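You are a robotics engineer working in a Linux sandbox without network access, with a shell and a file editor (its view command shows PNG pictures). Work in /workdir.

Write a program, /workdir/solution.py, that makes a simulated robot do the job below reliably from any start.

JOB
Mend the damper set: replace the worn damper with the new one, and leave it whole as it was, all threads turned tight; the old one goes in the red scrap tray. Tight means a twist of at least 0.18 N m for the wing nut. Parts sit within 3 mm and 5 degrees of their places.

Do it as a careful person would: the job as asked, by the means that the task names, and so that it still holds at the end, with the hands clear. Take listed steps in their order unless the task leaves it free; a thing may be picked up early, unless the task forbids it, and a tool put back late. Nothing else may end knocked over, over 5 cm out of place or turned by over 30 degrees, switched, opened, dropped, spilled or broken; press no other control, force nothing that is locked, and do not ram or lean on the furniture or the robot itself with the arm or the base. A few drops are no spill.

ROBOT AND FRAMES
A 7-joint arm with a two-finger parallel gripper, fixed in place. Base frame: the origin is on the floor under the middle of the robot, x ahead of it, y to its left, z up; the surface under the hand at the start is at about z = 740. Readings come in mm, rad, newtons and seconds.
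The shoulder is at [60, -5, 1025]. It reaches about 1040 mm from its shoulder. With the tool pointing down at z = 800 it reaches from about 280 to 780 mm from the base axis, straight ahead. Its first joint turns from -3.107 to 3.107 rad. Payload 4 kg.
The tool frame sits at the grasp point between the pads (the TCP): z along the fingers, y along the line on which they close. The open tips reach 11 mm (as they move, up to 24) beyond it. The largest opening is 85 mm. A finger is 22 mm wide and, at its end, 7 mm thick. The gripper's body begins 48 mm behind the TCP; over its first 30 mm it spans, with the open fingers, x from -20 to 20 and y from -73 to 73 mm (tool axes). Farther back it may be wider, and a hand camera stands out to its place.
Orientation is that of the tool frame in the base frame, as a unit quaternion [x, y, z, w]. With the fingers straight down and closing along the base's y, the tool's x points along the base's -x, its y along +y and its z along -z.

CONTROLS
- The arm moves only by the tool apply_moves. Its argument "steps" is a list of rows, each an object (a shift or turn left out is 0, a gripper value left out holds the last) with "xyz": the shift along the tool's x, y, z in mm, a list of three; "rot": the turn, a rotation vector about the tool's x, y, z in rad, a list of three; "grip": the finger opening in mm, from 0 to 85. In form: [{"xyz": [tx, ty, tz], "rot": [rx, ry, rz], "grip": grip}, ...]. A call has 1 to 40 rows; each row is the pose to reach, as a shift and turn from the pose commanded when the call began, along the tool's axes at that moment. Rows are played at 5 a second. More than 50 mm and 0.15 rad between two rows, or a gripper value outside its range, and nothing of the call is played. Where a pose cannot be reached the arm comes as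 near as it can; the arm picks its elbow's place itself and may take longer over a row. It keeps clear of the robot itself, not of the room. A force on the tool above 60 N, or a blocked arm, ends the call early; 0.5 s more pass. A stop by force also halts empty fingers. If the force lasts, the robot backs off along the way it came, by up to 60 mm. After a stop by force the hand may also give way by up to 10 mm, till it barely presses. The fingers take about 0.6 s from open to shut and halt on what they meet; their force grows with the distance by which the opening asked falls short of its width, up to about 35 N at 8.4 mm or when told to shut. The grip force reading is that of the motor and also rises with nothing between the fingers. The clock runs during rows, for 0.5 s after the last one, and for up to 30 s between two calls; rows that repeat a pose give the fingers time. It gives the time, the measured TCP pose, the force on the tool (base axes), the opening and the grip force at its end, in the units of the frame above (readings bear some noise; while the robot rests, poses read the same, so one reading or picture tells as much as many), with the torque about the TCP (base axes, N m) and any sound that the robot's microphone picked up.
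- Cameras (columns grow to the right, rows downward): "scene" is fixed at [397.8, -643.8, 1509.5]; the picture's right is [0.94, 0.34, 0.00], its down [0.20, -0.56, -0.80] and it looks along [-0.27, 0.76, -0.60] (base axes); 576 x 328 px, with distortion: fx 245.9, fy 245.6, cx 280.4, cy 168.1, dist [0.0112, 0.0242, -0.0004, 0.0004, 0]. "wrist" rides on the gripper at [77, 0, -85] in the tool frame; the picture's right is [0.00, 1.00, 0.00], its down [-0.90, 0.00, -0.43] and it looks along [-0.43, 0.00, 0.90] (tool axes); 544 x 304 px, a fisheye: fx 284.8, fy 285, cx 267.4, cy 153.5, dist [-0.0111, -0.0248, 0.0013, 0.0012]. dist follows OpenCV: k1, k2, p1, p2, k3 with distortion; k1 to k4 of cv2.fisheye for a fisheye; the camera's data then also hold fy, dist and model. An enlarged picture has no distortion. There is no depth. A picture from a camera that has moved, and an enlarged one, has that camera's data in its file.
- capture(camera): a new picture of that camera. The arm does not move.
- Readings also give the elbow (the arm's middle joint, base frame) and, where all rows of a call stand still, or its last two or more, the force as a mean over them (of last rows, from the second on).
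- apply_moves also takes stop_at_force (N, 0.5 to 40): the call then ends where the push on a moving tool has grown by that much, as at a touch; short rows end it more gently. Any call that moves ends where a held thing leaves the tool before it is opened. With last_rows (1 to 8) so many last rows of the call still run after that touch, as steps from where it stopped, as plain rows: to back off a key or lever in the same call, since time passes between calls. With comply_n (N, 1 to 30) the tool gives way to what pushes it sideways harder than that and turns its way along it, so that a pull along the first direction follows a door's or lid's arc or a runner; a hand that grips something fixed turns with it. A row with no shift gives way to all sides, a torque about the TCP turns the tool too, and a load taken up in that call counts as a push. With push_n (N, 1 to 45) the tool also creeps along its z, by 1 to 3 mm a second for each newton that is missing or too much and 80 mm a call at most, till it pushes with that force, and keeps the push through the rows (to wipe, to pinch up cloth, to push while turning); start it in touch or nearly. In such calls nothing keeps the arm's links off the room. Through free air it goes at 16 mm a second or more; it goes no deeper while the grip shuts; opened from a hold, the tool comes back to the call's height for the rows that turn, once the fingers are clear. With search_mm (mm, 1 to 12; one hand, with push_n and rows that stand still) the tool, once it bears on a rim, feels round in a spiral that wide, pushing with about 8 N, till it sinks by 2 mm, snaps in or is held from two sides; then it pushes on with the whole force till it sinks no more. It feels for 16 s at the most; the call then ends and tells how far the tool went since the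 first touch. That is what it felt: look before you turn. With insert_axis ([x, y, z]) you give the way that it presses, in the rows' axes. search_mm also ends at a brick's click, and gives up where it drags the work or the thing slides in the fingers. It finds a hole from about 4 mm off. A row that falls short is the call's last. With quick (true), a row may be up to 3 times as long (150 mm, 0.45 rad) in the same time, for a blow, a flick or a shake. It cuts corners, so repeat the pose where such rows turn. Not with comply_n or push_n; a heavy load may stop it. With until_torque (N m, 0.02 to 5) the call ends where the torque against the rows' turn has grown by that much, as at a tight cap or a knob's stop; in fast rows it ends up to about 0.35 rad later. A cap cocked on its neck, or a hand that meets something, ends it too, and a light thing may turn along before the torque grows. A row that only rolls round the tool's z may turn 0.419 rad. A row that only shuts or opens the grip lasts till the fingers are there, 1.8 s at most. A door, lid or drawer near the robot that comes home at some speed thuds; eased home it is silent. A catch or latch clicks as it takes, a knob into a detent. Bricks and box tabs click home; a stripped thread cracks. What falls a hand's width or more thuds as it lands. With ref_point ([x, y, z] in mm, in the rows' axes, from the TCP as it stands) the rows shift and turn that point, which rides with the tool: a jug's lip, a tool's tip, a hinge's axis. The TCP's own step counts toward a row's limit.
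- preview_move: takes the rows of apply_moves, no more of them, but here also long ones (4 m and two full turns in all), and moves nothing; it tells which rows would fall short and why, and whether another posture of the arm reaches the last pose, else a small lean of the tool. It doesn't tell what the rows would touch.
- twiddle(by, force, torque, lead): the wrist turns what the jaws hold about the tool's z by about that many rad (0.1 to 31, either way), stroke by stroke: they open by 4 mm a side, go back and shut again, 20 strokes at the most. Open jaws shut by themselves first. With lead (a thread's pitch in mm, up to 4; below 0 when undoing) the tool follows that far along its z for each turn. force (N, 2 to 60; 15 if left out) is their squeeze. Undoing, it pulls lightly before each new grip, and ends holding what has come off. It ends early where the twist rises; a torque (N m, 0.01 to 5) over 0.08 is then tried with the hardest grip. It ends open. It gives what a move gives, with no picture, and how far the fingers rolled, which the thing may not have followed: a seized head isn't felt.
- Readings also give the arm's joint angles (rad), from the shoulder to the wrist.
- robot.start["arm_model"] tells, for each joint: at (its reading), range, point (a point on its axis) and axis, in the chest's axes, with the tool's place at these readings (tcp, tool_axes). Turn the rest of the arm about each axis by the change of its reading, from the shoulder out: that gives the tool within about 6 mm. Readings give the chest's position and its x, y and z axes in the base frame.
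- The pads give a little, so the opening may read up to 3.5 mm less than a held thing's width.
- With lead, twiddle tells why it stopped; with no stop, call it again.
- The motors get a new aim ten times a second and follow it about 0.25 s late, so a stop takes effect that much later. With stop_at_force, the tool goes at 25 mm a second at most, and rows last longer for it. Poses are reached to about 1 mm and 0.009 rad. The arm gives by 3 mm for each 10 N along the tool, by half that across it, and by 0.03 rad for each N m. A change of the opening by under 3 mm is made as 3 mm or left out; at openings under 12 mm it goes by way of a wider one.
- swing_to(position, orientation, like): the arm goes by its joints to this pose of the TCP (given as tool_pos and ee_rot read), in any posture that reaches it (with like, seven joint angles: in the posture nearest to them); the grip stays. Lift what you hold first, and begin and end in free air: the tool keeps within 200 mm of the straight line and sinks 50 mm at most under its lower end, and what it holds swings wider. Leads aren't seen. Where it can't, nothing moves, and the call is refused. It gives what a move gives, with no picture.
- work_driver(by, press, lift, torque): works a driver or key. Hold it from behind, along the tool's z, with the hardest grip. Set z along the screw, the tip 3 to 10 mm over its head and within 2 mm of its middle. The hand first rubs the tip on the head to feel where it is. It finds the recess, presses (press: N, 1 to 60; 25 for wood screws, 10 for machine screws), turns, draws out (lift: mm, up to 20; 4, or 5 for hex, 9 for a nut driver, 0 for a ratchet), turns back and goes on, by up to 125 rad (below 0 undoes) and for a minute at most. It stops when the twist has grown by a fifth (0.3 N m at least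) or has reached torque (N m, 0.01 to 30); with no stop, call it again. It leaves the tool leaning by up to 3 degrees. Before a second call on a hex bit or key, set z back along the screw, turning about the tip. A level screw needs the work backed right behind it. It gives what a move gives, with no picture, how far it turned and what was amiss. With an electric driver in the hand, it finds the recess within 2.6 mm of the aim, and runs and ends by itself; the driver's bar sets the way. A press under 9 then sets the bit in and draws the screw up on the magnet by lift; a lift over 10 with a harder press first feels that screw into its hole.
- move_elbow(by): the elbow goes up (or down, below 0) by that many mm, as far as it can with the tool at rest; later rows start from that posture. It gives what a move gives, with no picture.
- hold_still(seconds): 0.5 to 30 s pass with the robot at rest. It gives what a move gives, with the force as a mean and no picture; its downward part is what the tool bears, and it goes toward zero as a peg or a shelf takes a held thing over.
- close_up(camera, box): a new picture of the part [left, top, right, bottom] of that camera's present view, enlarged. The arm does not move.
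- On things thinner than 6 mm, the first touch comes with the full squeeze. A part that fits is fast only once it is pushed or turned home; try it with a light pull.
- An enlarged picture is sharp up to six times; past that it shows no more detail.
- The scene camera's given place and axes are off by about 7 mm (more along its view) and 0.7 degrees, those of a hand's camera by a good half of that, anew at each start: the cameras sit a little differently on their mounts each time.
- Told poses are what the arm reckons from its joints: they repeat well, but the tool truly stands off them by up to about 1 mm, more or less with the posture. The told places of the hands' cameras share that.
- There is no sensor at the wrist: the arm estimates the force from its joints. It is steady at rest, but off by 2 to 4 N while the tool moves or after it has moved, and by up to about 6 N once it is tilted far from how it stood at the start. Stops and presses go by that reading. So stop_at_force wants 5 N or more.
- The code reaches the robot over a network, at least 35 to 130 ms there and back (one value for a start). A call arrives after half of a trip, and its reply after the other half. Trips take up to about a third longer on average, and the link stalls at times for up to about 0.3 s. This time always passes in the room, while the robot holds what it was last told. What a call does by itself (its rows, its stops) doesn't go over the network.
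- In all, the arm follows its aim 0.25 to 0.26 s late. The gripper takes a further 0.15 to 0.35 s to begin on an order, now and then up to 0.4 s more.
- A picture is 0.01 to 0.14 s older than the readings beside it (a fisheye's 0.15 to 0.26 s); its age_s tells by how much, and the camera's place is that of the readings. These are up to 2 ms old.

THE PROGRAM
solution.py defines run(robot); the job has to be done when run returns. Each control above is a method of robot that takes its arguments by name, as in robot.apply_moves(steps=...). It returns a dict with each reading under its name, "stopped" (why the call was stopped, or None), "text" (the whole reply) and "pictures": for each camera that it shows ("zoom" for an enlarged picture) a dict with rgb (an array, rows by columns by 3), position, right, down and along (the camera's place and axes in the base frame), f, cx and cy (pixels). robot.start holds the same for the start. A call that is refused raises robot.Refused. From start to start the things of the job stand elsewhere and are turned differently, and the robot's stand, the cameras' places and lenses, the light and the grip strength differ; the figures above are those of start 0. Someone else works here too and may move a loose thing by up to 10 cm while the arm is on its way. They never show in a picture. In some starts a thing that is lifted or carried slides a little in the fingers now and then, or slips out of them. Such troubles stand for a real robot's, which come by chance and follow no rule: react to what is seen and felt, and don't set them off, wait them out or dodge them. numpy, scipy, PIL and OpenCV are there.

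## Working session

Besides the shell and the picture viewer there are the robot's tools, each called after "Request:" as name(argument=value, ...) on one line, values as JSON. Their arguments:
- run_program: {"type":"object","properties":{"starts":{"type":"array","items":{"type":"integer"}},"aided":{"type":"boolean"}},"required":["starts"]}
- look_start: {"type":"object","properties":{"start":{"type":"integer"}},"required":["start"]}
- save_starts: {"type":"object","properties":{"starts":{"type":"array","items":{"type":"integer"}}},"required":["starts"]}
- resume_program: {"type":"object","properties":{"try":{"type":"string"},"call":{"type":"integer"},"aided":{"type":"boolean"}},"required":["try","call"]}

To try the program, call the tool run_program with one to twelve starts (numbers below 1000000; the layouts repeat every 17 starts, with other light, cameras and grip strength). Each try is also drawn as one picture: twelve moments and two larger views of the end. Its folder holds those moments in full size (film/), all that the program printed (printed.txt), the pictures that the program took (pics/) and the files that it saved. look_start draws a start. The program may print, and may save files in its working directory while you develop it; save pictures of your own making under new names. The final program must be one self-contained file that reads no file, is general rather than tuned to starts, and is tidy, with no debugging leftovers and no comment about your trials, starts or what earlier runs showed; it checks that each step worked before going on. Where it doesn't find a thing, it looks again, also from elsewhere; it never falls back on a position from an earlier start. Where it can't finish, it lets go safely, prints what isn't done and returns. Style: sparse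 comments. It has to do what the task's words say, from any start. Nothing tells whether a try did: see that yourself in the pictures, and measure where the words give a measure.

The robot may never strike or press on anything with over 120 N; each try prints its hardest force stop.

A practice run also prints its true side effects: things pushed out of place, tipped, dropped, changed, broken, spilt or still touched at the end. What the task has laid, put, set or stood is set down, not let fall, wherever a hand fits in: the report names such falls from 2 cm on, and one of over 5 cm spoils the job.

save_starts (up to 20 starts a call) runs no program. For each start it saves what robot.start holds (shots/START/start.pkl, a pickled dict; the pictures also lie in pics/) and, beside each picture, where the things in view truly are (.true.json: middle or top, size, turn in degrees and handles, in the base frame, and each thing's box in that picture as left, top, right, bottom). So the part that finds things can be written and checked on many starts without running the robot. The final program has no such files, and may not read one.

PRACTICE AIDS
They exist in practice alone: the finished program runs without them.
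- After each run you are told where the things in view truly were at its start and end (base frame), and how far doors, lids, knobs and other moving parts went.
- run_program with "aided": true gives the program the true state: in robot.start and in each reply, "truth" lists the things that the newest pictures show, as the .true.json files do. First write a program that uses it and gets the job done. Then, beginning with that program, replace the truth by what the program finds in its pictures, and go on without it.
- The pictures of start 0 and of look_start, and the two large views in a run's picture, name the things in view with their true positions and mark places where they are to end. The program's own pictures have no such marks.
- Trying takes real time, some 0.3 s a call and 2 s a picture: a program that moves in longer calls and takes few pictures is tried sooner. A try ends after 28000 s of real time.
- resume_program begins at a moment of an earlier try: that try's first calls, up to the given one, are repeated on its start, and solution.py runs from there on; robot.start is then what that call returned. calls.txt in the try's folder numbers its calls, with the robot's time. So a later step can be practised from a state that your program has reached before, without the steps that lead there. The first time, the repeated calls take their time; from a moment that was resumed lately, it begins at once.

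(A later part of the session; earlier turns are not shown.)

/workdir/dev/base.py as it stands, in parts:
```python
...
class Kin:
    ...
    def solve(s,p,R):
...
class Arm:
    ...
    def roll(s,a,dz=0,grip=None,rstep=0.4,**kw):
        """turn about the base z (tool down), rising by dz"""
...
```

View /workdir/pics/a.png

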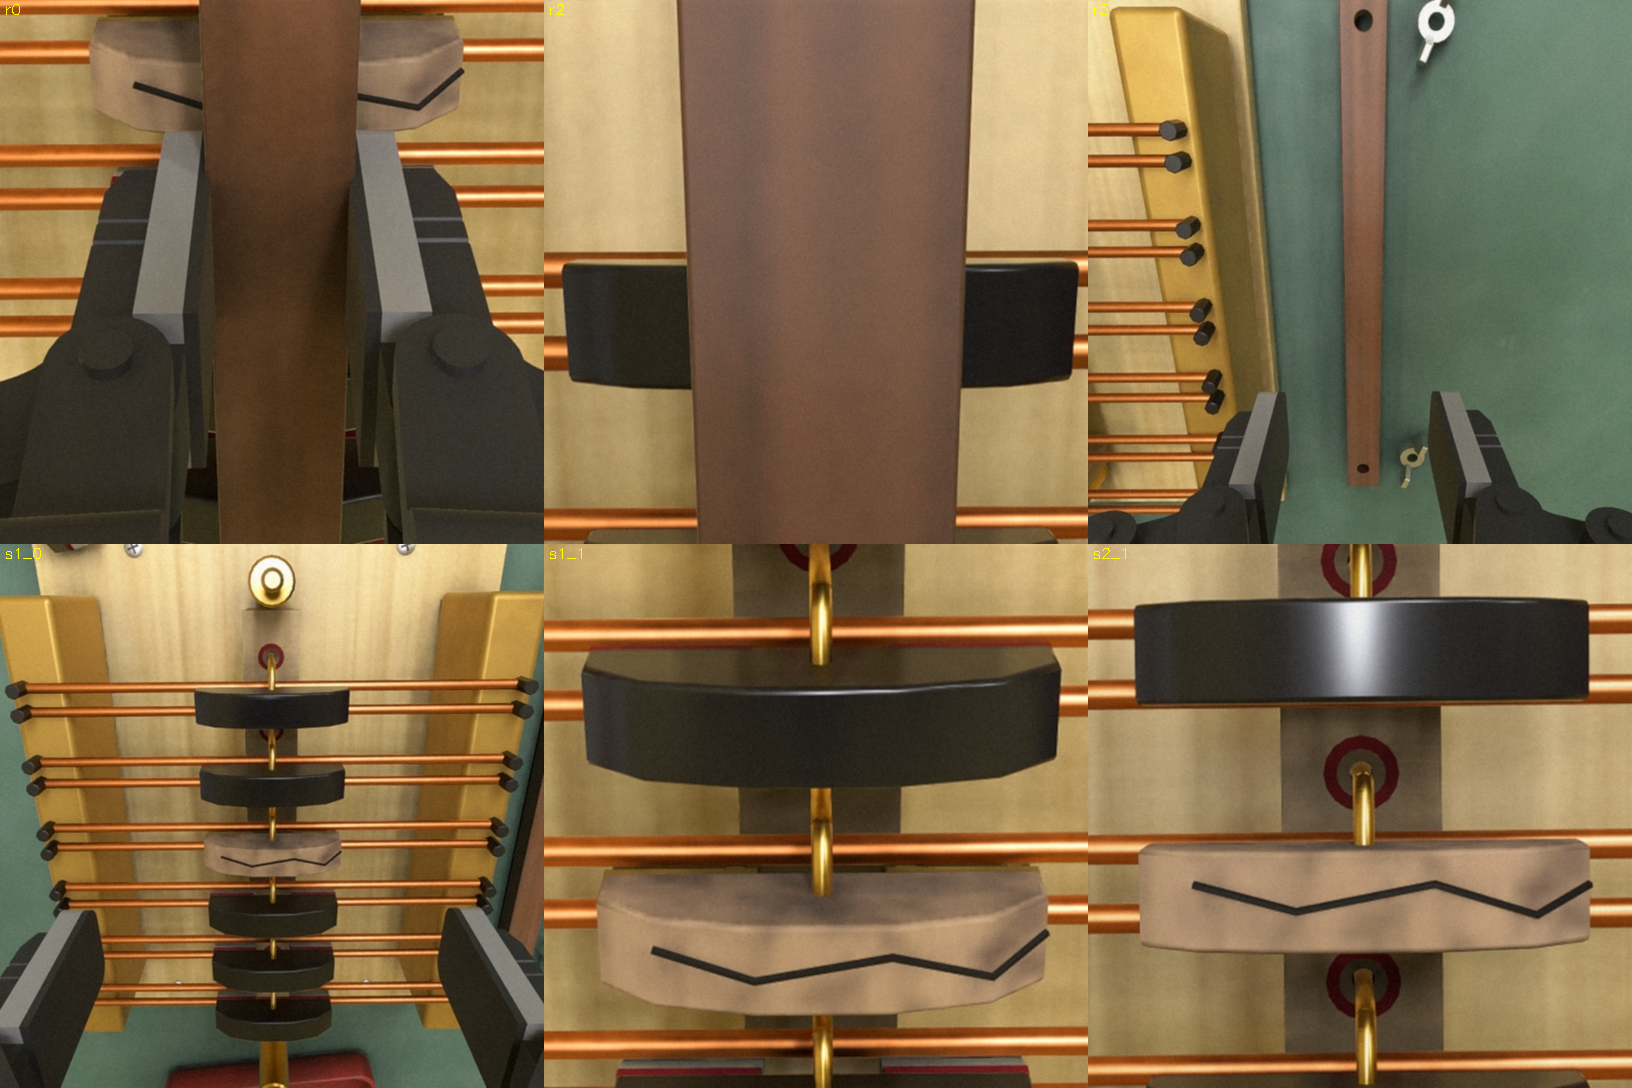

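View /workdir/pics/b.png

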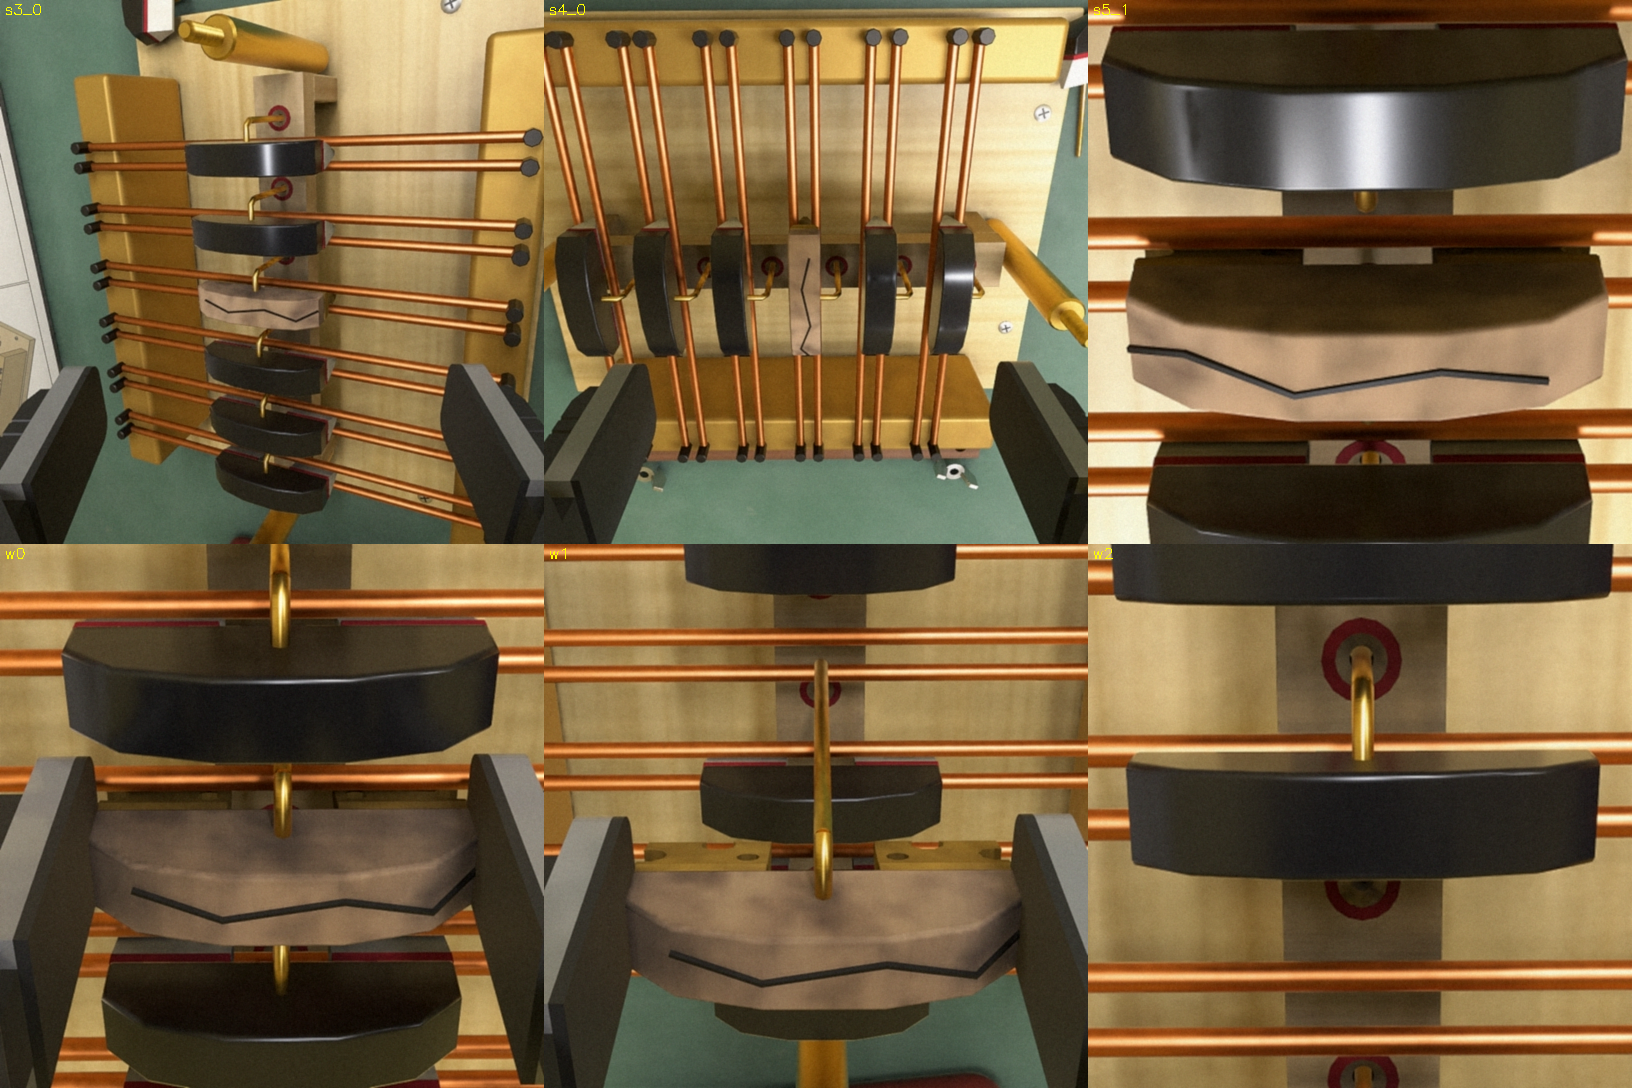

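```bash
cd /workdir; cat > dev/tri.py <<'E'
import pickle,numpy as np,cv2
from scipy.optimize import least_squares
np.set_printoptions(suppress=True,precision=2,linewidth=160)
def L(f): return pickle.load(open(f'runs/{f}.pkl','rb'))
E
python3 - <<'E'
exec(open('dev/tri.py').read())
np.set_printoptions(precision=4)
for f in ['010_start0/r1','010_start0/r2','010_start0/r3','010_start0/r0','010_start0/s1_0','010_start0/s1_1','010_start0/w2']:
    d=L(f); R=d['tool_rot']
    print(f,d['f'],d['cx'],d['cy'],R.T@(d['position']-d['tool_pos']),R.T@d['right'],R.T@d['along'],d['age_s'],d.get('model'))
# rough triangulation from hand-picked points
def ray(f,u,v):
    d=L(f); r=d['right']*(u-d['cx'])/d['f']+d['down']*(v-d['cy'])/d['f']+d['along']; return d['position'],r/np.linalg.norm(r)
def tri(*obs):
    A=np.zeros((3,3));b=np.zeros(3)
    for o in obs:
        c,r=ray(*o); M=np.eye(3)-np.outer(r,r); A+=M; b+=M@c
    P=np.linalg.solve(A,b); return P-[580,210,740]
np.set_printoptions(precision=1)
s1,s3,s4,st,lf='010_start0/s1_0','010_start0/s3_0','010_start0/s4_0','003_start0/set_0','003_start0/leaf_0'
print('stud',tri((s1,272,35),(s3,188,30)))
print('pin near -y',tri((s1,529,141),(s3,533,137),(st,115,138)))
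print('pin far -y',tri((s1,14,146),(s3,78,148),(st,160,411),(lf,180,170)))
print('pin near -y 2',tri((s1,525,166),(s3,530,167),(st,135,138)))
print('ring0',tri((s1,271,113),(s3,279,118)))
print('guide corner',tri((s1,245,66),(s3,254,73)),tri((s1,298,66),(s3,314,73)))
print('bridge far top inner corner',tri((s1,45,52),(s3,125,76),(lf,138,146)))
print('bridge far bottom inner',tri((s1,97,55),(s3,180,82),(lf,150,113)))
def onz(f,u,v,z):
    c,r=ray(f,u,v); return c+r*(z+740-c[2])/r[2]-[580,210,740]
print('board',onz(st,41,97,12),onz(st,484,94,12),onz(lf,425,140,12),onz(st,422,362,12))
print('bridge near',onz(st,59,125,62),onz(st,466,122,62),onz(st,66,164,62),onz(st,459,163,62))
print('screw',onz(st,73,171,12),onz(st,450,169,12),onz(lf,117,87,12),onz(lf,424,85,12))
E
```

```text
010_start0/r1 284.8 267.4 153.5 [ 75.782   -0.0746 -83.7075] [0.002  1.     0.0005] [-0.4282  0.0004  0.9037] 0.18 fisheye
010_start0/r2 1426.3 274.1 867.1 [ 75.7819  -0.0744 -83.8075] [0.002  1.     0.0002] [-0.4281  0.0006  0.9037] 0.187 None
010_start0/r3 1438.7 279.9 -310.1 [ 75.7819  -0.0744 -83.8075] [0.0021 1.     0.0002] [-0.4281  0.0007  0.9037] 0.181 None
010_start0/r0 989.5 273.4 9.3 [ 75.9176   0.4253 -83.4923] [ 0.0023  1.     -0.0001] [-0.4304  0.001   0.9027] 0.182 None
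010_start0/s1_0 503.8 267.7 273.0 [ 76.2775   0.3677 -83.6815] [0.0008 1.     0.0012] [-0.4304 -0.0007  0.9027] 0.194 None
010_start0/s1_1 1652.5 262.1 274.9 [ 76.2775   0.3677 -83.6815] [0.0008 1.     0.0012] [-0.4304 -0.0008  0.9027] 0.178 None
010_start0/w2 1558.9 268.2 650.9 [ 75.4528   0.4824 -82.9813] [0.0011 1.     0.0009] [-0.433  -0.0003  0.9015] 0.172 None
stud [  -0.3 -102.7  117.7]
pin near -y [-91.1 -69.8  78.6]
pin far -y [ 93.  -69.2  79.2]
pin near -y 2 [-91.2 -60.8  78.3]
ring0 [ -0.3 -77.3  58.1]
guide corner [  9.2 -94.3  59.9] [-10.9 -93.7  46.2]
bridge far top inner corner [  86.1 -100.9   53.5]
bridge far bottom inner [ 78.8 -98.1  17. ]
board [ -99.7 -132.3   12. ] [-101.7  132.2   12. ] [109.9 136.6  12. ] [106.  134.5  12. ]
bridge near [ -93.6 -103.2   62. ] [-95.3 103.6  62. ] [ -73.7 -104.1   62. ] [-74.6 104.9  62. ]
screw [ -55.  -122.9   12. ] [-56.8 121.9  12. ] [  67.5 -124.1   12. ] [ 66.3 122.4  12. ]
```

```bash
cd /workdir; python3 - <<'E'
exec(open('dev/base.py').read())
np.set_printoptions(precision=4)
for s in list(range(8))+[17,18]:
    d=pickle.load(open(f'shots/{s}/start.pkl','rb')); w=d['pictures']['wrist']; R=Rot.from_quat(d['ee_rot']).as_matrix()
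    print(s,R.T@(w['position']-d['tool_pos']),R.T@w['right'],R.T@w['along'], np.array(d['arm_model']['tcp'])+d['chest position']-d['tool_pos'])
import glob
for f in sorted(glob.glob('runs/0*/*.pkl')):
    d=pickle.load(open(f,'rb'))
    if 'tool_pos' in d and d['rgb'].shape[1]==544 and not f.endswith('_1.pkl'):
        R=d['tool_rot']; print(f,np.round(R.T@(d['position']-d['tool_pos']),1),np.round(R.T@d['along'],4),np.round(R[:,2],2))
E
```

```text
0 [ 77.    0.7 -83.4] [0.0013 1.     0.0004] [-0.4306  0.0002  0.9026] [0.  0.  0.1]
1 [ 76.6   0.8 -83.8] [-0.0002  1.     -0.0006] [-0.4306  0.0005  0.9026] [0.2 0.2 0.2]
2 [ 77.   -1.  -83.7] [-0.0008  1.      0.0016] [-0.4316 -0.0018  0.9021] [-0.3 -0.3  0.4]
3 [ 77.8  -0.4 -83.5] [ 0.001   1.     -0.0004] [-0.4314  0.0008  0.9021] [ 0.2 -0.1  0.1]
4 [ 76.9   0.6 -83.7] [ 0.0008  1.     -0.0002] [-0.4297  0.0006  0.903 ] [0.1 0.  0. ]
5 [ 76.4324   0.6    -83.853 ] [ 0.0007  1.     -0.    ] [-0.4301  0.0002  0.9029] [ 0.2 -0.1  0. ]
6 [ 76.0013   0.414  -83.5026] [0.0025 1.     0.0005] [-0.4291  0.0007  0.9032] [0.1 0.2 0. ]
7 [ 77.   -0.7 -83.8] [-0.0015  1.      0.0012] [-0.4298 -0.0016  0.9029] [0.  0.  0.1]
17 [ 77.1  -0.7 -83.5] [-0.0015  1.      0.0017] [-0.4308 -0.0022  0.9025] [-0.3 -0.2  0.1]
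18 [ 77.7   0.  -83.6] [ 0.0013  1.     -0.0003] [-0.4311  0.0009  0.9023] [0.1 0.3 0.1]
runs/007_start0/n0.pkl [ 76.1  -0.  -83.4] [-0.4295  0.001   0.9031] [ 0.  0. -1.]
runs/007_start0/n1.pkl [ 76.    0.1 -83.7] [-0.4298 -0.0011  0.9029] [-0.  0. -1.]
runs/007_start0/n2.pkl [ 76.    0.  -83.5] [-0.4298  0.0002  0.9029] [-0.  0. -1.]
runs/007_start0/n3.pkl [ 77.5  -0.1 -83.7] [-0.4301 -0.0002  0.9028] [ 0. -0. -1.]
runs/008_start0/held0.pkl [ 77.9   0.1 -83.1] [-0.4315 -0.001   0.9021] [ 0. -0. -1.]
runs/008_start0/held1.pkl [ 77.6   0.1 -83.6] [-0.4316  0.0011  0.9021] [-0.    0.01 -1.  ]
runs/008_start0/stud0.pkl [ 77.8   0.1 -83. ] [-0.4316 -0.0011  0.902 ] [ 0. -0. -1.]
runs/008_start0/stud1.pkl [ 77.5   0.2 -83.6] [-0.4317  0.0012  0.902 ] [-0.    0.01 -1.  ]
runs/010_start0/r0.pkl [ 75.9   0.4 -83.5] [-0.4304  0.001   0.9027] [-0. -0. -1.]
runs/010_start0/r1.pkl [ 75.8  -0.1 -83.7] [-0.4282  0.0004  0.9037] [-0.  0. -1.]
runs/010_start0/r2.pkl [ 75.8  -0.1 -83.8] [-0.4281  0.0006  0.9037] [-0.  0. -1.]
runs/010_start0/r3.pkl [ 75.8  -0.1 -83.8] [-0.4281  0.0007  0.9037] [-0.  0. -1.]
runs/010_start0/r4.pkl [ 76.2   0.4 -83.3] [-0.4302  0.0005  0.9027] [ 0.  0. -1.]
runs/010_start0/r5.pkl [ 76.2   0.4 -83.3] [-0.4301  0.0008  0.9028] [ 0.  0. -1.]
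runs/010_start0/s1_0.pkl [ 76.3   0.4 -83.7] [-0.4304 -0.0007  0.9027] [ 0.   -0.03 -1.  ]
runs/010_start0/s2_0.pkl [ 75.8   0.1 -83.7] [-0.4305  0.0014  0.9026] [-0.   -0.37 -0.93]
runs/010_start0/s3_0.pkl [ 75.7   0.4 -83.7] [-0.4303  0.0002  0.9027] [ 0.42 -0.14 -0.9 ]
runs/010_start0/s4_0.pkl [ 76.5  -0.8 -83.4] [-0.4312  0.001   0.9023] [ 0.  0. -1.]
runs/010_start0/s5_0.pkl [ 77.8  -0.3 -83.5] [-0.4307  0.002   0.9025] [-0.   -0.11 -0.99]
runs/010_start0/w0.pkl [ 76.    0.2 -83.6] [-0.4307 -0.0009  0.9025] [ 0. -0. -1.]
runs/010_start0/w1.pkl [ 76.   -0.2 -83.1] [-0.4303  0.0014  0.9027] [ 0. -0. -1.]
runs/010_start0/w2.pkl [ 75.5   0.5 -83. ] [-0.433  -0.0003  0.9015] [ 0. -0. -1.]
```

```bash
mkdir -p /workdir/src; cd /workdir; cat > src/a_head.py <<'E'
"""Replaces the worn damper of the damper set.

Lengths are in mm, angles in rad. A pose is a pair (position, rotation matrix).
"""
import cv2
import numpy as np
from scipy.spatial.transform import Rotation

PI = np.pi
EX, EY, EZ = np.eye(3)
TABLE = 740.0


class Trouble(Exception):
    """A step that cannot be finished."""


class Lost(Trouble):
    """The thing in hand has left the fingers."""


def vec(*v):
    return np.array(v, float)


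def norm(v):
    return np.linalg.norm(v, axis=-1)


def unit(v):
    return v / np.maximum(norm(v), 1e-9)[..., None]


def turn(w):
    return cv2.Rodrigues(np.asarray(w, float))[0]


def rotvec(R):
    return Rotation.from_matrix(R).as_rotvec()


def wrap(a, period=2 * PI):
    return (a + period / 2) % period - period / 2


def heading(v):
    return float(np.arctan2(v[1], v[0]))


def put(pose, points):
    return points @ pose[1].T + pose[0]


def chain(a, b):
    return put(a, b[0]), a[1] @ b[1]


def inverse(pose):
    return -pose[0] @ pose[1], pose[1].T


def nudge(pose, x):
    return pose[0] + x[:3], turn(x[3:6]) @ pose[1]


def raised(pose, dz):
    return pose[0] + dz * EZ, pose[1]


def pointing(yaw, tilt=0.0):
    """Tool axes with the camera on the side `yaw`; a tilt swings the fingers that way and lifts the camera."""
    return turn(yaw * EZ) @ turn(-tilt * EY) @ np.diag([1.0, -1.0, -1.0])


E
cat > src/b_shape.py <<'E'
# ---------------------------------------------------------------- shapes

class Shape:
    """A union of convex prisms, with samples along the edges that show in pictures."""

    def __init__(self, step=2.0):
        self.step = step
        self.solids = []
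        self.rows = []

    def _edge(self, points, tangent, n1, n2, radius=0.0, outline=False):
        for p, t in zip(points, np.broadcast_to(tangent, points.shape)):
            self.rows.append(np.r_[p, t, n1, n2, radius, outline])

    def _spread(self, a, b):
        n = max(1, int(norm(b - a) / self.step + 0.37))
        return a + np.outer((np.arange(n) + 0.5) / n, b - a)

    def prism(self, polygon, lo, hi, axes=np.eye(3), origin=0.0, edges=True, rounded=()):
        """A counter-clockwise polygon in the first two axes, drawn out along the third."""
        polygon = np.array(polygon, float)
        low, high = (np.c_[polygon, np.full(len(polygon), w)] @ axes + origin for w in (lo, hi))
        side = unit(np.roll(polygon, -1, 0) - polygon)
        out = np.c_[side[:, 1], -side[:, 0], 0 * side[:, 0]] @ axes
        normals = np.vstack([out, -axes[2], axes[2]])
        offsets = (normals * np.vstack([low, low[0], high[0]])).sum(1)
        self.solids.append((normals, offsets, np.vstack([low, high])))
        for i in range(len(polygon) if edges else 0):
            j = (i + 1) % len(polygon)
            for ring, cap in ((low, -axes[2]), (high, axes[2])):
                self._edge(self._spread(ring[i], ring[j]), unit(ring[j] - ring[i]), out[i], cap)
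            self._edge(self._spread(low[i], high[i]), axes[2], out[i - 1], out[i], outline=i in rounded)

    def box(self, x, y, z, edges=True):
        self.prism([(x[0], y[0]), (x[1], y[0]), (x[1], y[1]), (x[0], y[1])], *z, edges=edges)

    def rod(self, a, b, radius, edges=True):
        a, b = vec(*a), vec(*b)
        w = unit(b - a)
        u = unit(np.cross(w, np.eye(3)[np.argmin(abs(w))]))
        angles = np.arange(10) * PI / 5
        circle = radius * np.c_[np.cos(angles), np.sin(angles)]
        self.prism(circle, 0, norm(b - a), np.array([u, np.cross(w, u), w]), a, edges=False)
        for r in (radius, -radius) if edges else ():
            self._edge(self._spread(a, b), w, 0 * w, 0 * w, r)

    def ring(self, centre, radius, facing=1, wall=0):
        """A level circle; wall is +1 for the rim of a rod, -1 for the rim of a hole."""
        for a in np.linspace(0, 2 * PI, max(16, int(2 * PI * radius / self.step + 0.37)), endpoint=False):
            out = vec(np.cos(a), np.sin(a), 0)
            self._edge((centre + radius * out)[None], np.cross(EZ, out), facing * EZ, out if wall > 0 else facing * EZ)

    def add(self, other, pose, edges=True):
        p, R = pose
        for normals, offsets, corners in other.solids:
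            self.solids.append((normals @ R.T, offsets + normals @ R.T @ p, put(pose, corners)))
        for row in other.rows if edges else ():
            self.rows.append(np.r_[put(pose, row[:3]), (row[3:12].reshape(3, 3) @ R.T).ravel(), row[12:]])
        return self

    def done(self):
        rows = np.array(self.rows).reshape(-1, 14)
        self.points, self.tangents, self.n1, self.n2 = (rows[:, i:i + 3] for i in (0, 3, 6, 9))
        self.radii, self.outline = rows[:, 12], rows[:, 13] > 0
        self.corners = np.vstack([solid[2] for solid in self.solids])
        return self

    def samples(self, eye, which=slice(None)):
        points = self.points[which]
        return points + self.radii[which, None] * unit(np.cross(self.tangents[which], points - eye))

    def facing(self, eye):
        view = unit(eye - self.points)
        a, b = (view * self.n1).sum(1), (view * self.n2).sum(1)
        crease = np.where(self.outline, a * b < 0, np.maximum(a, b) > 0.06)
        return np.where(self.radii != 0, abs((view * self.tangents).sum(1)) < 0.97, crease)

    def hides(self, eye, points, grow=-0.12):
        hidden = np.zeros(len(points), bool)
        rays = points - eye
        for normals, offsets, _ in self.solids:
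            rate = rays @ normals.T
            t = (offsets + grow - normals @ eye) / np.where(abs(rate) < 1e-9, 1e-9, rate)
            inward = rate <= -1e-9
            hidden |= np.where(inward, t, 0).max(1) < np.where(inward, 1, t).min(1).clip(None, 1)
        return hidden

    def gap(self, points):
        """A lower bound on each point's distance from the shape; negative inside."""
        return np.min([(points @ normals.T - offsets).max(1) for normals, offsets, _ in self.solids], 0)


E
cat > src/c_vision.py <<'E'
# ---------------------------------------------------------------- pictures

CAMERA_AXES = np.array([[0, 1, 0], [-0.9026, 0, -0.4305], [-0.4305, 0, 0.9026]]).T
CAMERA_AXES = Rotation.from_matrix(CAMERA_AXES).as_matrix()
CAMERA_PLACE = vec(77, 0, -84)
MOUNT_SPREAD = vec(4, 4, 4, 0.008, 0.008, 0.008, 0.003)


class Shot:
    """A picture with its camera. A hand camera's mount is corrected by the shared array `mount`."""

    def __init__(self, picture, tool_pos=None, opening=85.0, mount=None):
        self.rgb = picture["rgb"]
        self.size = vec(*self.rgb.shape[1::-1])
        self.focal = vec(picture["f"], picture.get("fy", picture["f"]))
        self.centre = vec(picture["cx"], picture["cy"])
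        self.lens, self.dist = picture.get("model"), picture.get("dist")
        axes = Rotation.from_matrix(np.array([picture[k] for k in ("right", "down", "along")]).T).as_matrix()
        self.fixed = vec(*picture["position"]), axes
        self.tool = None if tool_pos is None else (vec(*tool_pos), axes @ CAMERA_AXES.T)
        self.opening = opening
        self.mount = np.zeros(7) if mount is None else mount
        self.tone = cv2.GaussianBlur(np.sqrt(self.rgb.astype(np.float32) + 6) * 16, (0, 0), 0.8)

    def camera(self, mount=None, tool=None):
        if self.tool is None:
            return self.fixed
        mount = self.mount if mount is None else mount
        return chain(tool or self.tool, nudge((CAMERA_PLACE, CAMERA_AXES), mount))

    @property
    def eye(self):
        return self.camera()[0]

    def project(self, points, mount=None, tool=None):
        eye, axes = self.camera(mount, tool)
        local = (points - eye) @ axes
        flat = local[..., :2] / np.maximum(local[..., 2:], 1e-3)
        if self.lens:
            r = np.maximum(norm(flat), 1e-9)[..., None]
            k = self.dist
            if self.lens == "fisheye":
                a = np.arctan(r)
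                flat = flat * a / r * (1 + a ** 2 * (k[0] + a ** 2 * (k[1] + a ** 2 * (k[2] + a ** 2 * k[3]))))
            else:
                flat = flat * (1 + k[0] * r ** 2 + k[1] * r ** 4)
        return self.centre + flat * self.focal * (1 + (self.mount if mount is None else mount)[6])

    def inside(self, uv, margin=2):
        return ((uv > margin) & (uv < self.size - 1 - margin)).all(-1)

    def sees(self, points, margin=2):
        """Which points are in the picture and not behind the fingers."""
        flat = points.reshape(-1, 3)
        seen = self.inside(self.project(flat), margin)
        if self.tool is not None:
            back = inverse(self.tool)
            seen[seen] = ~fingers(self.opening).hides(put(back, self.eye), put(back, flat[seen]), 1.0)
        return seen.reshape(points.shape[:-1])


def lookup(image, uv):
    flat = uv.reshape(-1, 2).astype(np.float32)
    count = len(flat)
    grid = np.resize(flat, (count // 1024 + 1, 1024, 2)) if count else np.zeros((1, 1024, 2), np.float32)
    values = cv2.remap(image, grid, None, cv2.INTER_LINEAR, borderMode=cv2.BORDER_REPLICATE)
    return values.reshape((-1,) + image.shape[2:])[:count].reshape(uv.shape[:-1] + image.shape[2:])


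def visible_edges(shot, shape, pose, others=()):
    eye = put(inverse(pose), shot.eye)
    which = np.flatnonzero(shape.facing(eye))
    which = which[shot.sees(put(pose, shape.samples(eye, which)), 4)]
    local = shape.samples(eye, which)
    hidden = shape.hides(eye, local)
    for other, other_pose in others:
        back = inverse(other_pose)
        hidden |= other.hides(put(back, shot.eye), put(back, put(pose, local)), 0.5)
    return which[~hidden], local[~hidden]


def match_edges(shot, shape, pose, reach, others=()):
    """Finds each visible edge sample in the picture, within about `reach` mm of where it should be."""
    which, local = visible_edges(shot, shape, pose, others)
    points = put(pose, local)
    uv = shot.project(points)
    along = unit(shot.project(points + 0.1 * shape.tangents[which] @ pose[1].T) - uv)
    across = along[:, ::-1] * [1, -1]
    scale = shot.focal[0] / norm(points - shot.eye)
    sigma = np.maximum(reach * scale / 2, 0.9)
    span = int(2.5 * sigma.max(initial=1)) + 3
    steps = np.arange(-span, span + 1)
    line = uv[:, None] + steps[:, None] * across[:, None]
    smear = np.clip(0.25 * scale, 0.7, 2.0)[:, None, None] * along[:, None]
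    profile = np.mean([lookup(shot.tone, line + k * smear) for k in range(-2, 3)], 0)
    slope = norm(np.gradient(profile, axis=1))
    middle = slope[:, 1:-1]
    peak = (middle >= slope[:, :-2]) & (middle > slope[:, 2:]) & (middle > 2.5)
    merit = peak * np.minimum(middle, 20) * np.exp(-0.5 * (steps[1:-1] / sigma[:, None]) ** 2)
    best, rows = merit.argmax(1), np.arange(len(uv))
    a, b, c = (slope[rows, best + k] for k in range(3))
    shift = steps[best + 1] + 0.5 * (a - c) / np.minimum(a - 2 * b + c, -1e-6)
    found = (merit[rows, best] > 0) & (abs(shift) < 2.5 * sigma)
    return dict(which=which[found], local=local[found], uv=(uv + shift[:, None] * across)[found],
                across=across[found], weight=np.minimum(b / 10, 1)[found], sigma=sigma[found],
                scale=scale[found], shift=shift[found], tried=len(uv))


def agreement(matches):
    """The share of edge samples that have an edge right where they should."""
    close = sum((abs(m["shift"]) < np.maximum(0.25 * m["scale"], 0.8)).sum() for m in matches)
    return close / max(sum(m["tried"] for m in matches), 20)


def fit(shots, shape, pose, spread, reaches, others=(), calibrate=False, play=0.25):
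    """Aligns a shape with the edges in the shots and returns its pose and their agreement.

    spread is how far the pose may be off (3 shifts, 3 turns); play is the arm's error from shot to shot.
    """
    mount = shots[0].mount
    wobble = np.tile(vec(1, 1, 1, 0.002, 0.002, 0.002) * (play if len(shots) > 1 else 1e-4), len(shots))
    prior = np.r_[spread, MOUNT_SPREAD if calibrate else np.full(7, 1e-6), wobble]
    x = np.zeros(len(prior))
    x[6:13] = mount
    aim = np.zeros(len(prior))
    aim[6:13] = 0 if calibrate else mount
    tools = [shot.tool for shot in shots]

    def residual(i, m, y):
        tool = tools[i] and nudge(tools[i], y[13 + 6 * i:])
        uv = shots[i].project(put(nudge(pose, y), m["local"]), y[6:13], tool)
        return ((uv - m["uv"]) * m["across"]).sum(1)

    def match(reach):
        for i, shot in enumerate(shots):
            shot.tool = tools[i] and nudge(tools[i], x[13 + 6 * i:])
        return [match_edges(shot, shape, nudge(pose, x), reach, others) for shot in shots]

    for reach in reaches:
        matches = match(reach)
        for _ in range(3):
            H, g = np.diag(prior ** -2.0), (x - aim) / prior ** 2
            for i, m in enumerate(matches):
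                free = np.r_[0:13 if calibrate else 6, 13 + 6 * i:19 + 6 * i]
                r = residual(i, m, x)
                J = np.array([residual(i, m, x + 1e-5 * (np.arange(len(x)) == k)) - r for k in free]).T / 1e-5
                w = m["weight"] / (1 + (r / (0.6 * m["sigma"])) ** 2) / (1.5 * m["sigma"]) ** 2
                H[np.ix_(free, free)] += J.T @ (w[:, None] * J)
                g[free] += J.T @ (w * r)
            x -= np.linalg.solve(H, g)
        if calibrate:
            mount[:] = x[6:13]
    score = agreement(match(0.3))
    for shot, tool in zip(shots, tools):
        shot.tool = tool
    return nudge(pose, x), score


E
cat > src/d_models.py <<'E'
def tip_reach(opening):
    return np.interp(opening, [0, 14, 30, 44, 54, 70, 85], [24, 24, 23.2, 21.6, 19.8, 16, 11])


_fingers = {}


def fingers(opening):
    key = round(opening)
    if key not in _fingers:
        shape, tip, h = Shape(), tip_reach(key), key / 2
        for s in (1, -1):
            shape.box((-11, 11), sorted((s * (h + 0.3), s * (h + 8))), (tip - 38, tip), False)
            shape.box((-8, 8), sorted((s * (h + 7), s * (h + 17))), (tip - 38, tip - 3), False)
            shape.box((-19, 19), sorted((s * max(h - 30, 0), s * (h + 42))), (-70, tip - 40), False)
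        _fingers[key] = shape.done()
    return _fingers[key]
E
cat > dev/measure.py <<'E'
import pickle,sys
for f in('a_head','b_shape','c_vision','d_models'): exec(open(f'/workdir/src/{f}.py').read())
np.set_printoptions(suppress=True,precision=2,linewidth=160)
mount=np.zeros(7)
def load(f,opening=85):
    d=pickle.load(open(f'/workdir/runs/{f}.pkl','rb'))
    s=Shot(d,d.get('tool_pos',[0,0,0]),opening,mount); 
    s.tool=(d['position']-s.tool[1]@CAMERA_PLACE,s.tool[1]); s.name=f
    return s
def overlay(shot,items,z=1):
    im=cv2.resize(shot.rgb[...,::-1],None,fx=z,fy=z,interpolation=cv2.INTER_CUBIC)
    for shape,pose in items:
        w,l=visible_edges(shot,shape,pose,[i for i in items if i[0] is not shape])
        for u in shot.project(put(pose,l)): cv2.circle(im,tuple((((u+.5)*z-.5)*16).round().astype(int)),12,(255,255,0),-1,cv2.LINE_AA,4)
    return im
def montage(ims,cols,out):
    h=max(i.shape[0] for i in ims); w=max(i.shape[1] for i in ims); rows=(len(ims)+cols-1)//cols
    M=np.zeros((rows*h,cols*w,3),np.uint8)
    for k,im in enumerate(ims): M[k//cols*h:k//cols*h+im.shape[0],k%cols*w:k%cols*w+im.shape[1]]=im
    cv2.imwrite(out,M)
D=dict(bx0=-103,bx1=103,by=134,bz=12,sy0=-69.5,sp=29,sg=4.6,sz=72,sr=1.5,px=92,pr=2.5,pz=80,gx=10,gy=97,gz=54,gz0=42,rr=4.5,ri=3,postr=7,studr=3,studz=123,
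  hw=6,hz0=82,hz1=88,hz2=93,hz3=96,hx2=20,hx3=7,hz25=95,wo=14.5,wr=1.25,wz=89,wb=2,fx0=8,fx1=26.5,fz1=80,fz2=69,fw=5.8,fw2=0.8,tip=27,scx=62,scy=122,scr=4,scz=13)
def damper(D,step=1.5):
    globals().update({'_'+k:v for k,v in D.items()})
    s=Shape(step)
    XZ=np.array([EX,EZ,-EY]); YZ=np.array([EY,EZ,EX])
    s.prism([(-27,_hz0),(27,_hz0),(27,_hz1),(_hx2,_hz2),(_hx3,_hz3),(-_hx3,_hz3),(-_hx2,_hz2),(-27,_hz1)],-_hw,_hw,XZ,rounded=(3,4,5,6))
    for x in((_fx0,_fx1),(-_fx1,-_fx0)):
        s.prism([(-_fw,_hz0),(-_fw,_fz1),(-_fw2,_fz2),(_fw2,_fz2),(_fw,_fz1),(_fw,_hz0)],*x,YZ)
    s.rod((0,-_hw,_wz),(0,-_wo+_wb,_wz),_wr); s.rod((0,-_wo+_wb,_wz),(0,-_wo,_wz-_wb),_wr,False); s.rod((0,-_wo,_wz-_wb),(0,-_wo,_tip),_wr)
    return s.done()
def frame(D,rail=False):
    d=damper(D,3)
    s=Shape(3)
    s.box((_bx0,_bx1),(-_by,_by),(0,_bz))
    s.box((-_gx,_gx),(-_gy,_gy),(_gz0,_gz))
    for k in(1,-1):
        s.box(sorted((k*78,k*101)),(-101,101),(_bz,66),False)
        s.rod((0,k*108,_bz),(0,k*108,100),_postr); s.rod((0,k*108,100),(0,k*108,_studz-1),_studr)
        if not rail: s.ring(vec(0,k*108,100),_postr,wall=1)
        for j in(1,-1): s.ring(vec(j*_scx,k*_scy,_scz),_scr)
    if rail: s.box((-9,9),(-121,121),(100,116))
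    for i in range(6):
        y=_sy0+_sp*i
        for k in(1,-1):
            s.rod((-_px+3,y+k*_sg,_sz),(_px-3,y+k*_sg,_sz),_sr)
            for j in(1,-1): s.rod((j*_px,y+k*_sg,66),(j*_px,y+k*_sg,_pz),_pr); s.ring(vec(j*_px,y+k*_sg,_pz),_pr,wall=1)
        s.ring(vec(0,y-_wo,_gz),_rr); s.ring(vec(0,y-_wo,_gz),_ri)
        s.add(d,(vec(0,y,0),np.eye(3)))
    return s.done()
def refine(D,groups,reach,keys,it=1):
    """groups: (shots, builder, pose)"""
    for _ in range(it):
        H=np.eye(len(keys))/3**2; g=np.zeros(len(keys))
        for shots,build,pose in groups:
            base=build(D); alt=[]
            for k in keys:
                b=build(dict(D,**{k:D[k]+1e-3}))
                if len(b.points)!=len(base.points): b=base
                alt.append(b)
            for s in shots:
                m=match_edges(s,base,pose,reach); eye=put(inverse(pose),s.eye)
                res=lambda b:((s.project(put(pose,b.samples(eye,m['which'])))-m['uv'])*m['across']).sum(1)
                r=res(base); J=np.array([(res(b)-r)/1e-3 for b in alt]).T
                w=m['weight']/(1+(r/(.6*m['sigma']))**2)/m['sigma']**2
                H+=J.T@(w[:,None]*J); g+=J.T@(w*r)
        for k,d in zip(keys,np.linalg.solve(H,g)): D[k]-=d
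if __name__=='__main__':
    pose=(vec(580,210,740),np.eye(3))
    shots=[load('010_start0/'+n) for n in('s1_0','s2_0','s3_0','s4_0','s5_0')]
    F=frame(D)
    pose,sc=fit(shots,F,pose,[.01,.01,.01,1e-5,1e-5,1e-5],[6,6,5,4,4,3,3],calibrate=True); print(pose[0],sc,mount)
    montage([overlay(s,[(F,pose)]) for s in shots],3,'/workdir/pics/a.png')
E
time python3 dev/measure.py
```

```text
[580.   210.01 740.  ] 0.41184153243360905 [ 5.04 -0.43 -3.79 -0.   -0.    0.01  0.  ]
real	0m3.165s
user	0m3.124s
sys	0m0.153s
```

View /workdir/pics/a.png

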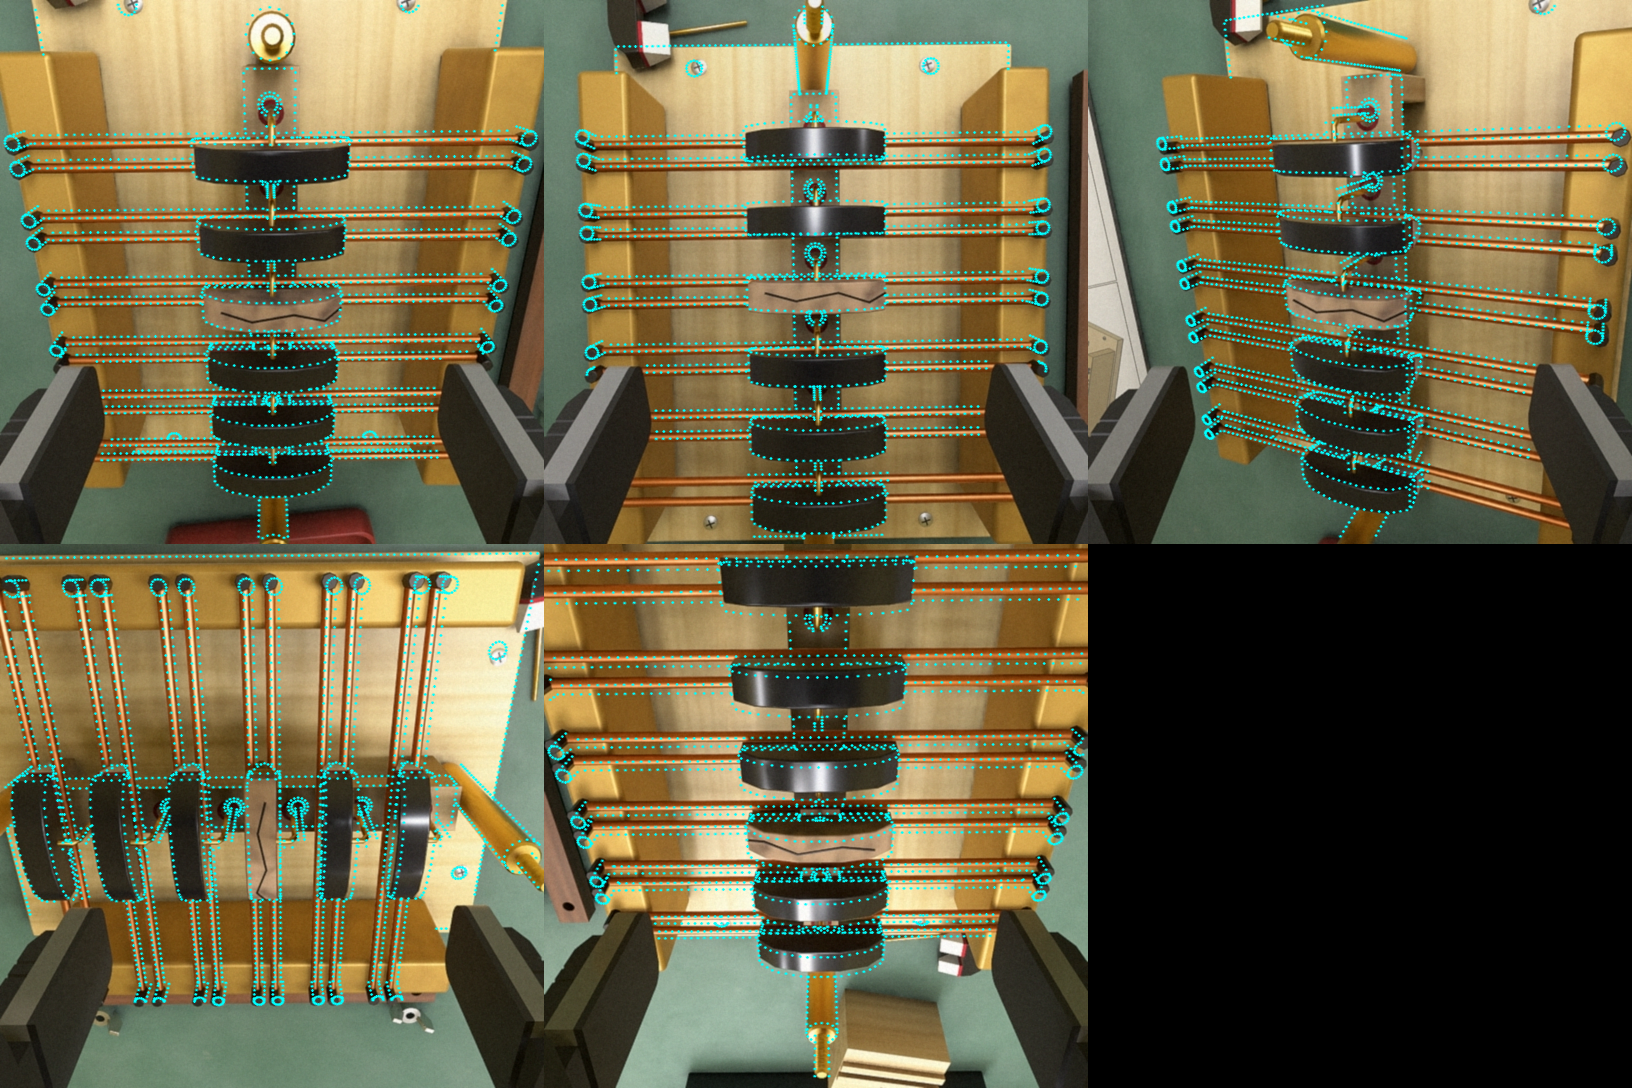

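```bash
cd /workdir; cat > dev/m2.py <<'E'
exec(open('/workdir/dev/measure.py').read().split("if __name__")[0])
D.update(sy0=-67.5,bx0=-102,bx1=102,by=133,sz=74,pz=82,gz=55)
pose=(vec(580,210,740),np.eye(3))
shots=[load('010_start0/'+n) for n in('s1_0','s2_0','s3_0','s4_0','s5_0','s1_1','s2_1','s3_1','s4_1','s5_1')]
shots2=[load(n) for n in('003_start0/set_0','003_start0/set_1','004_start0/front_0','004_start0/front_1')]
mount[:3]=[4,0,-3]
keys=[k for k in D if k not in('hz25','hz3','studz','tip','scz')]
big=['sy0','sz','px','pz','gz','bx0','bx1','by','bz','scx','scy','gy','gx','wo']
for reach in(4,3,3,2,2,1.5,1.5,1,1,1,.7,.7):
    F=frame(D)
    p,sc=fit(shots[:5] if reach>1.6 else shots,F,pose,[.01,.01,.01,1e-5,1e-5,1e-5],[reach]*2,calibrate=True,play=0.05); print(reach,sc,mount*[1,1,1,1e3,1e3,1e3,1e3])
    refine(D,[(shots[:5] if reach>1.6 else shots,frame,pose),(shots2,lambda D:frame(D,True),pose)],reach,big if reach>1.6 else keys)
print({k:round(float(v),2) for k,v in D.items()})
pickle.dump((D,mount),open('/workdir/dev/D.pkl','wb'))
F=frame(D);G=frame(D,True)
montage([overlay(s,[(F,pose)]) for s in (shots[0],shots[2],shots[3],shots[7])]+[overlay(s,[(G,pose)]) for s in shots2[::3]],3,'/workdir/pics/a.png')
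E
time python3 dev/m2.py
```

```text
4 0.34538664723563167 [ 3.39 -0.45 -5.58 -1.24  4.42  3.66  1.64]
3 0.4434681251681162 [ 3.85 -0.43 -5.02 -1.83  0.63  5.76 -2.51]
3 0.475943015858794 [ 3.8  -0.47 -5.21 -2.27  1.44  6.   -2.38]
2 0.5145471180237877 [ 3.92 -0.81 -5.23 -4.06  1.52  5.56 -2.27]
2 0.5383634044104246 [ 4.05 -1.01 -5.08 -5.15  1.21  5.49 -3.21]
1.5 0.5734665852914251 [ 4.11 -1.13 -5.21 -5.77  1.46  5.43 -3.25]
1.5 0.6251563994995216 [ 4.11 -1.12 -5.34 -5.88  1.97  5.63 -3.24]
1 0.6562386057026179 [ 4.2  -1.12 -5.64 -5.99  2.48  5.87 -2.05]
1 0.6722432353796916 [ 4.32 -1.08 -5.87 -5.9   2.67  6.04 -1.03]
1 0.6834137779727951 [ 4.37 -1.05 -6.   -5.83  2.88  6.15 -0.49]
0.7 0.6867818168678181 [ 4.42 -1.02 -6.14 -5.72  3.09  6.31  0.1 ]
0.7 0.6909302664143252 [ 4.43 -1.   -6.15 -5.69  3.18  6.36  0.1 ]
{'bx0': -104.6, 'bx1': 102.93, 'by': 134.03, 'bz': 14.05, 'sy0': -67.61, 'sp': 29.01, 'sg': 4.5, 'sz': 72.57, 'sr': 1.42, 'px': 94.36, 'pr': 2.6, 'pz': 78.6, 'gx': 10.99, 'gy': 98.63, 'gz': 56.97, 'gz0': 43.46, 'rr': 5.17, 'ri': 3.31, 'postr': 6.9, 'studr': 2.88, 'studz': 123.0, 'hw': 5.85, 'hz0': 80.87, 'hz1': 87.44, 'hz2': 93.06, 'hz3': 96.0, 'hx2': 19.34, 'hx3': 1.11, 'hz25': 95.0, 'wo': 13.59, 'wr': 1.1, 'wz': 88.31, 'wb': 2.0, 'fx0': 7.7, 'fx1': 26.81, 'fz1': 79.58, 'fz2': 68.6, 'fw': 5.8, 'fw2': 1.58, 'tip': 27.0, 'scx': 61.53, 'scy': 122.7, 'scr': 4.0, 'scz': 13.0}
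real	1m6.978s
user	1m11.171s
sys	0m0.293s
```

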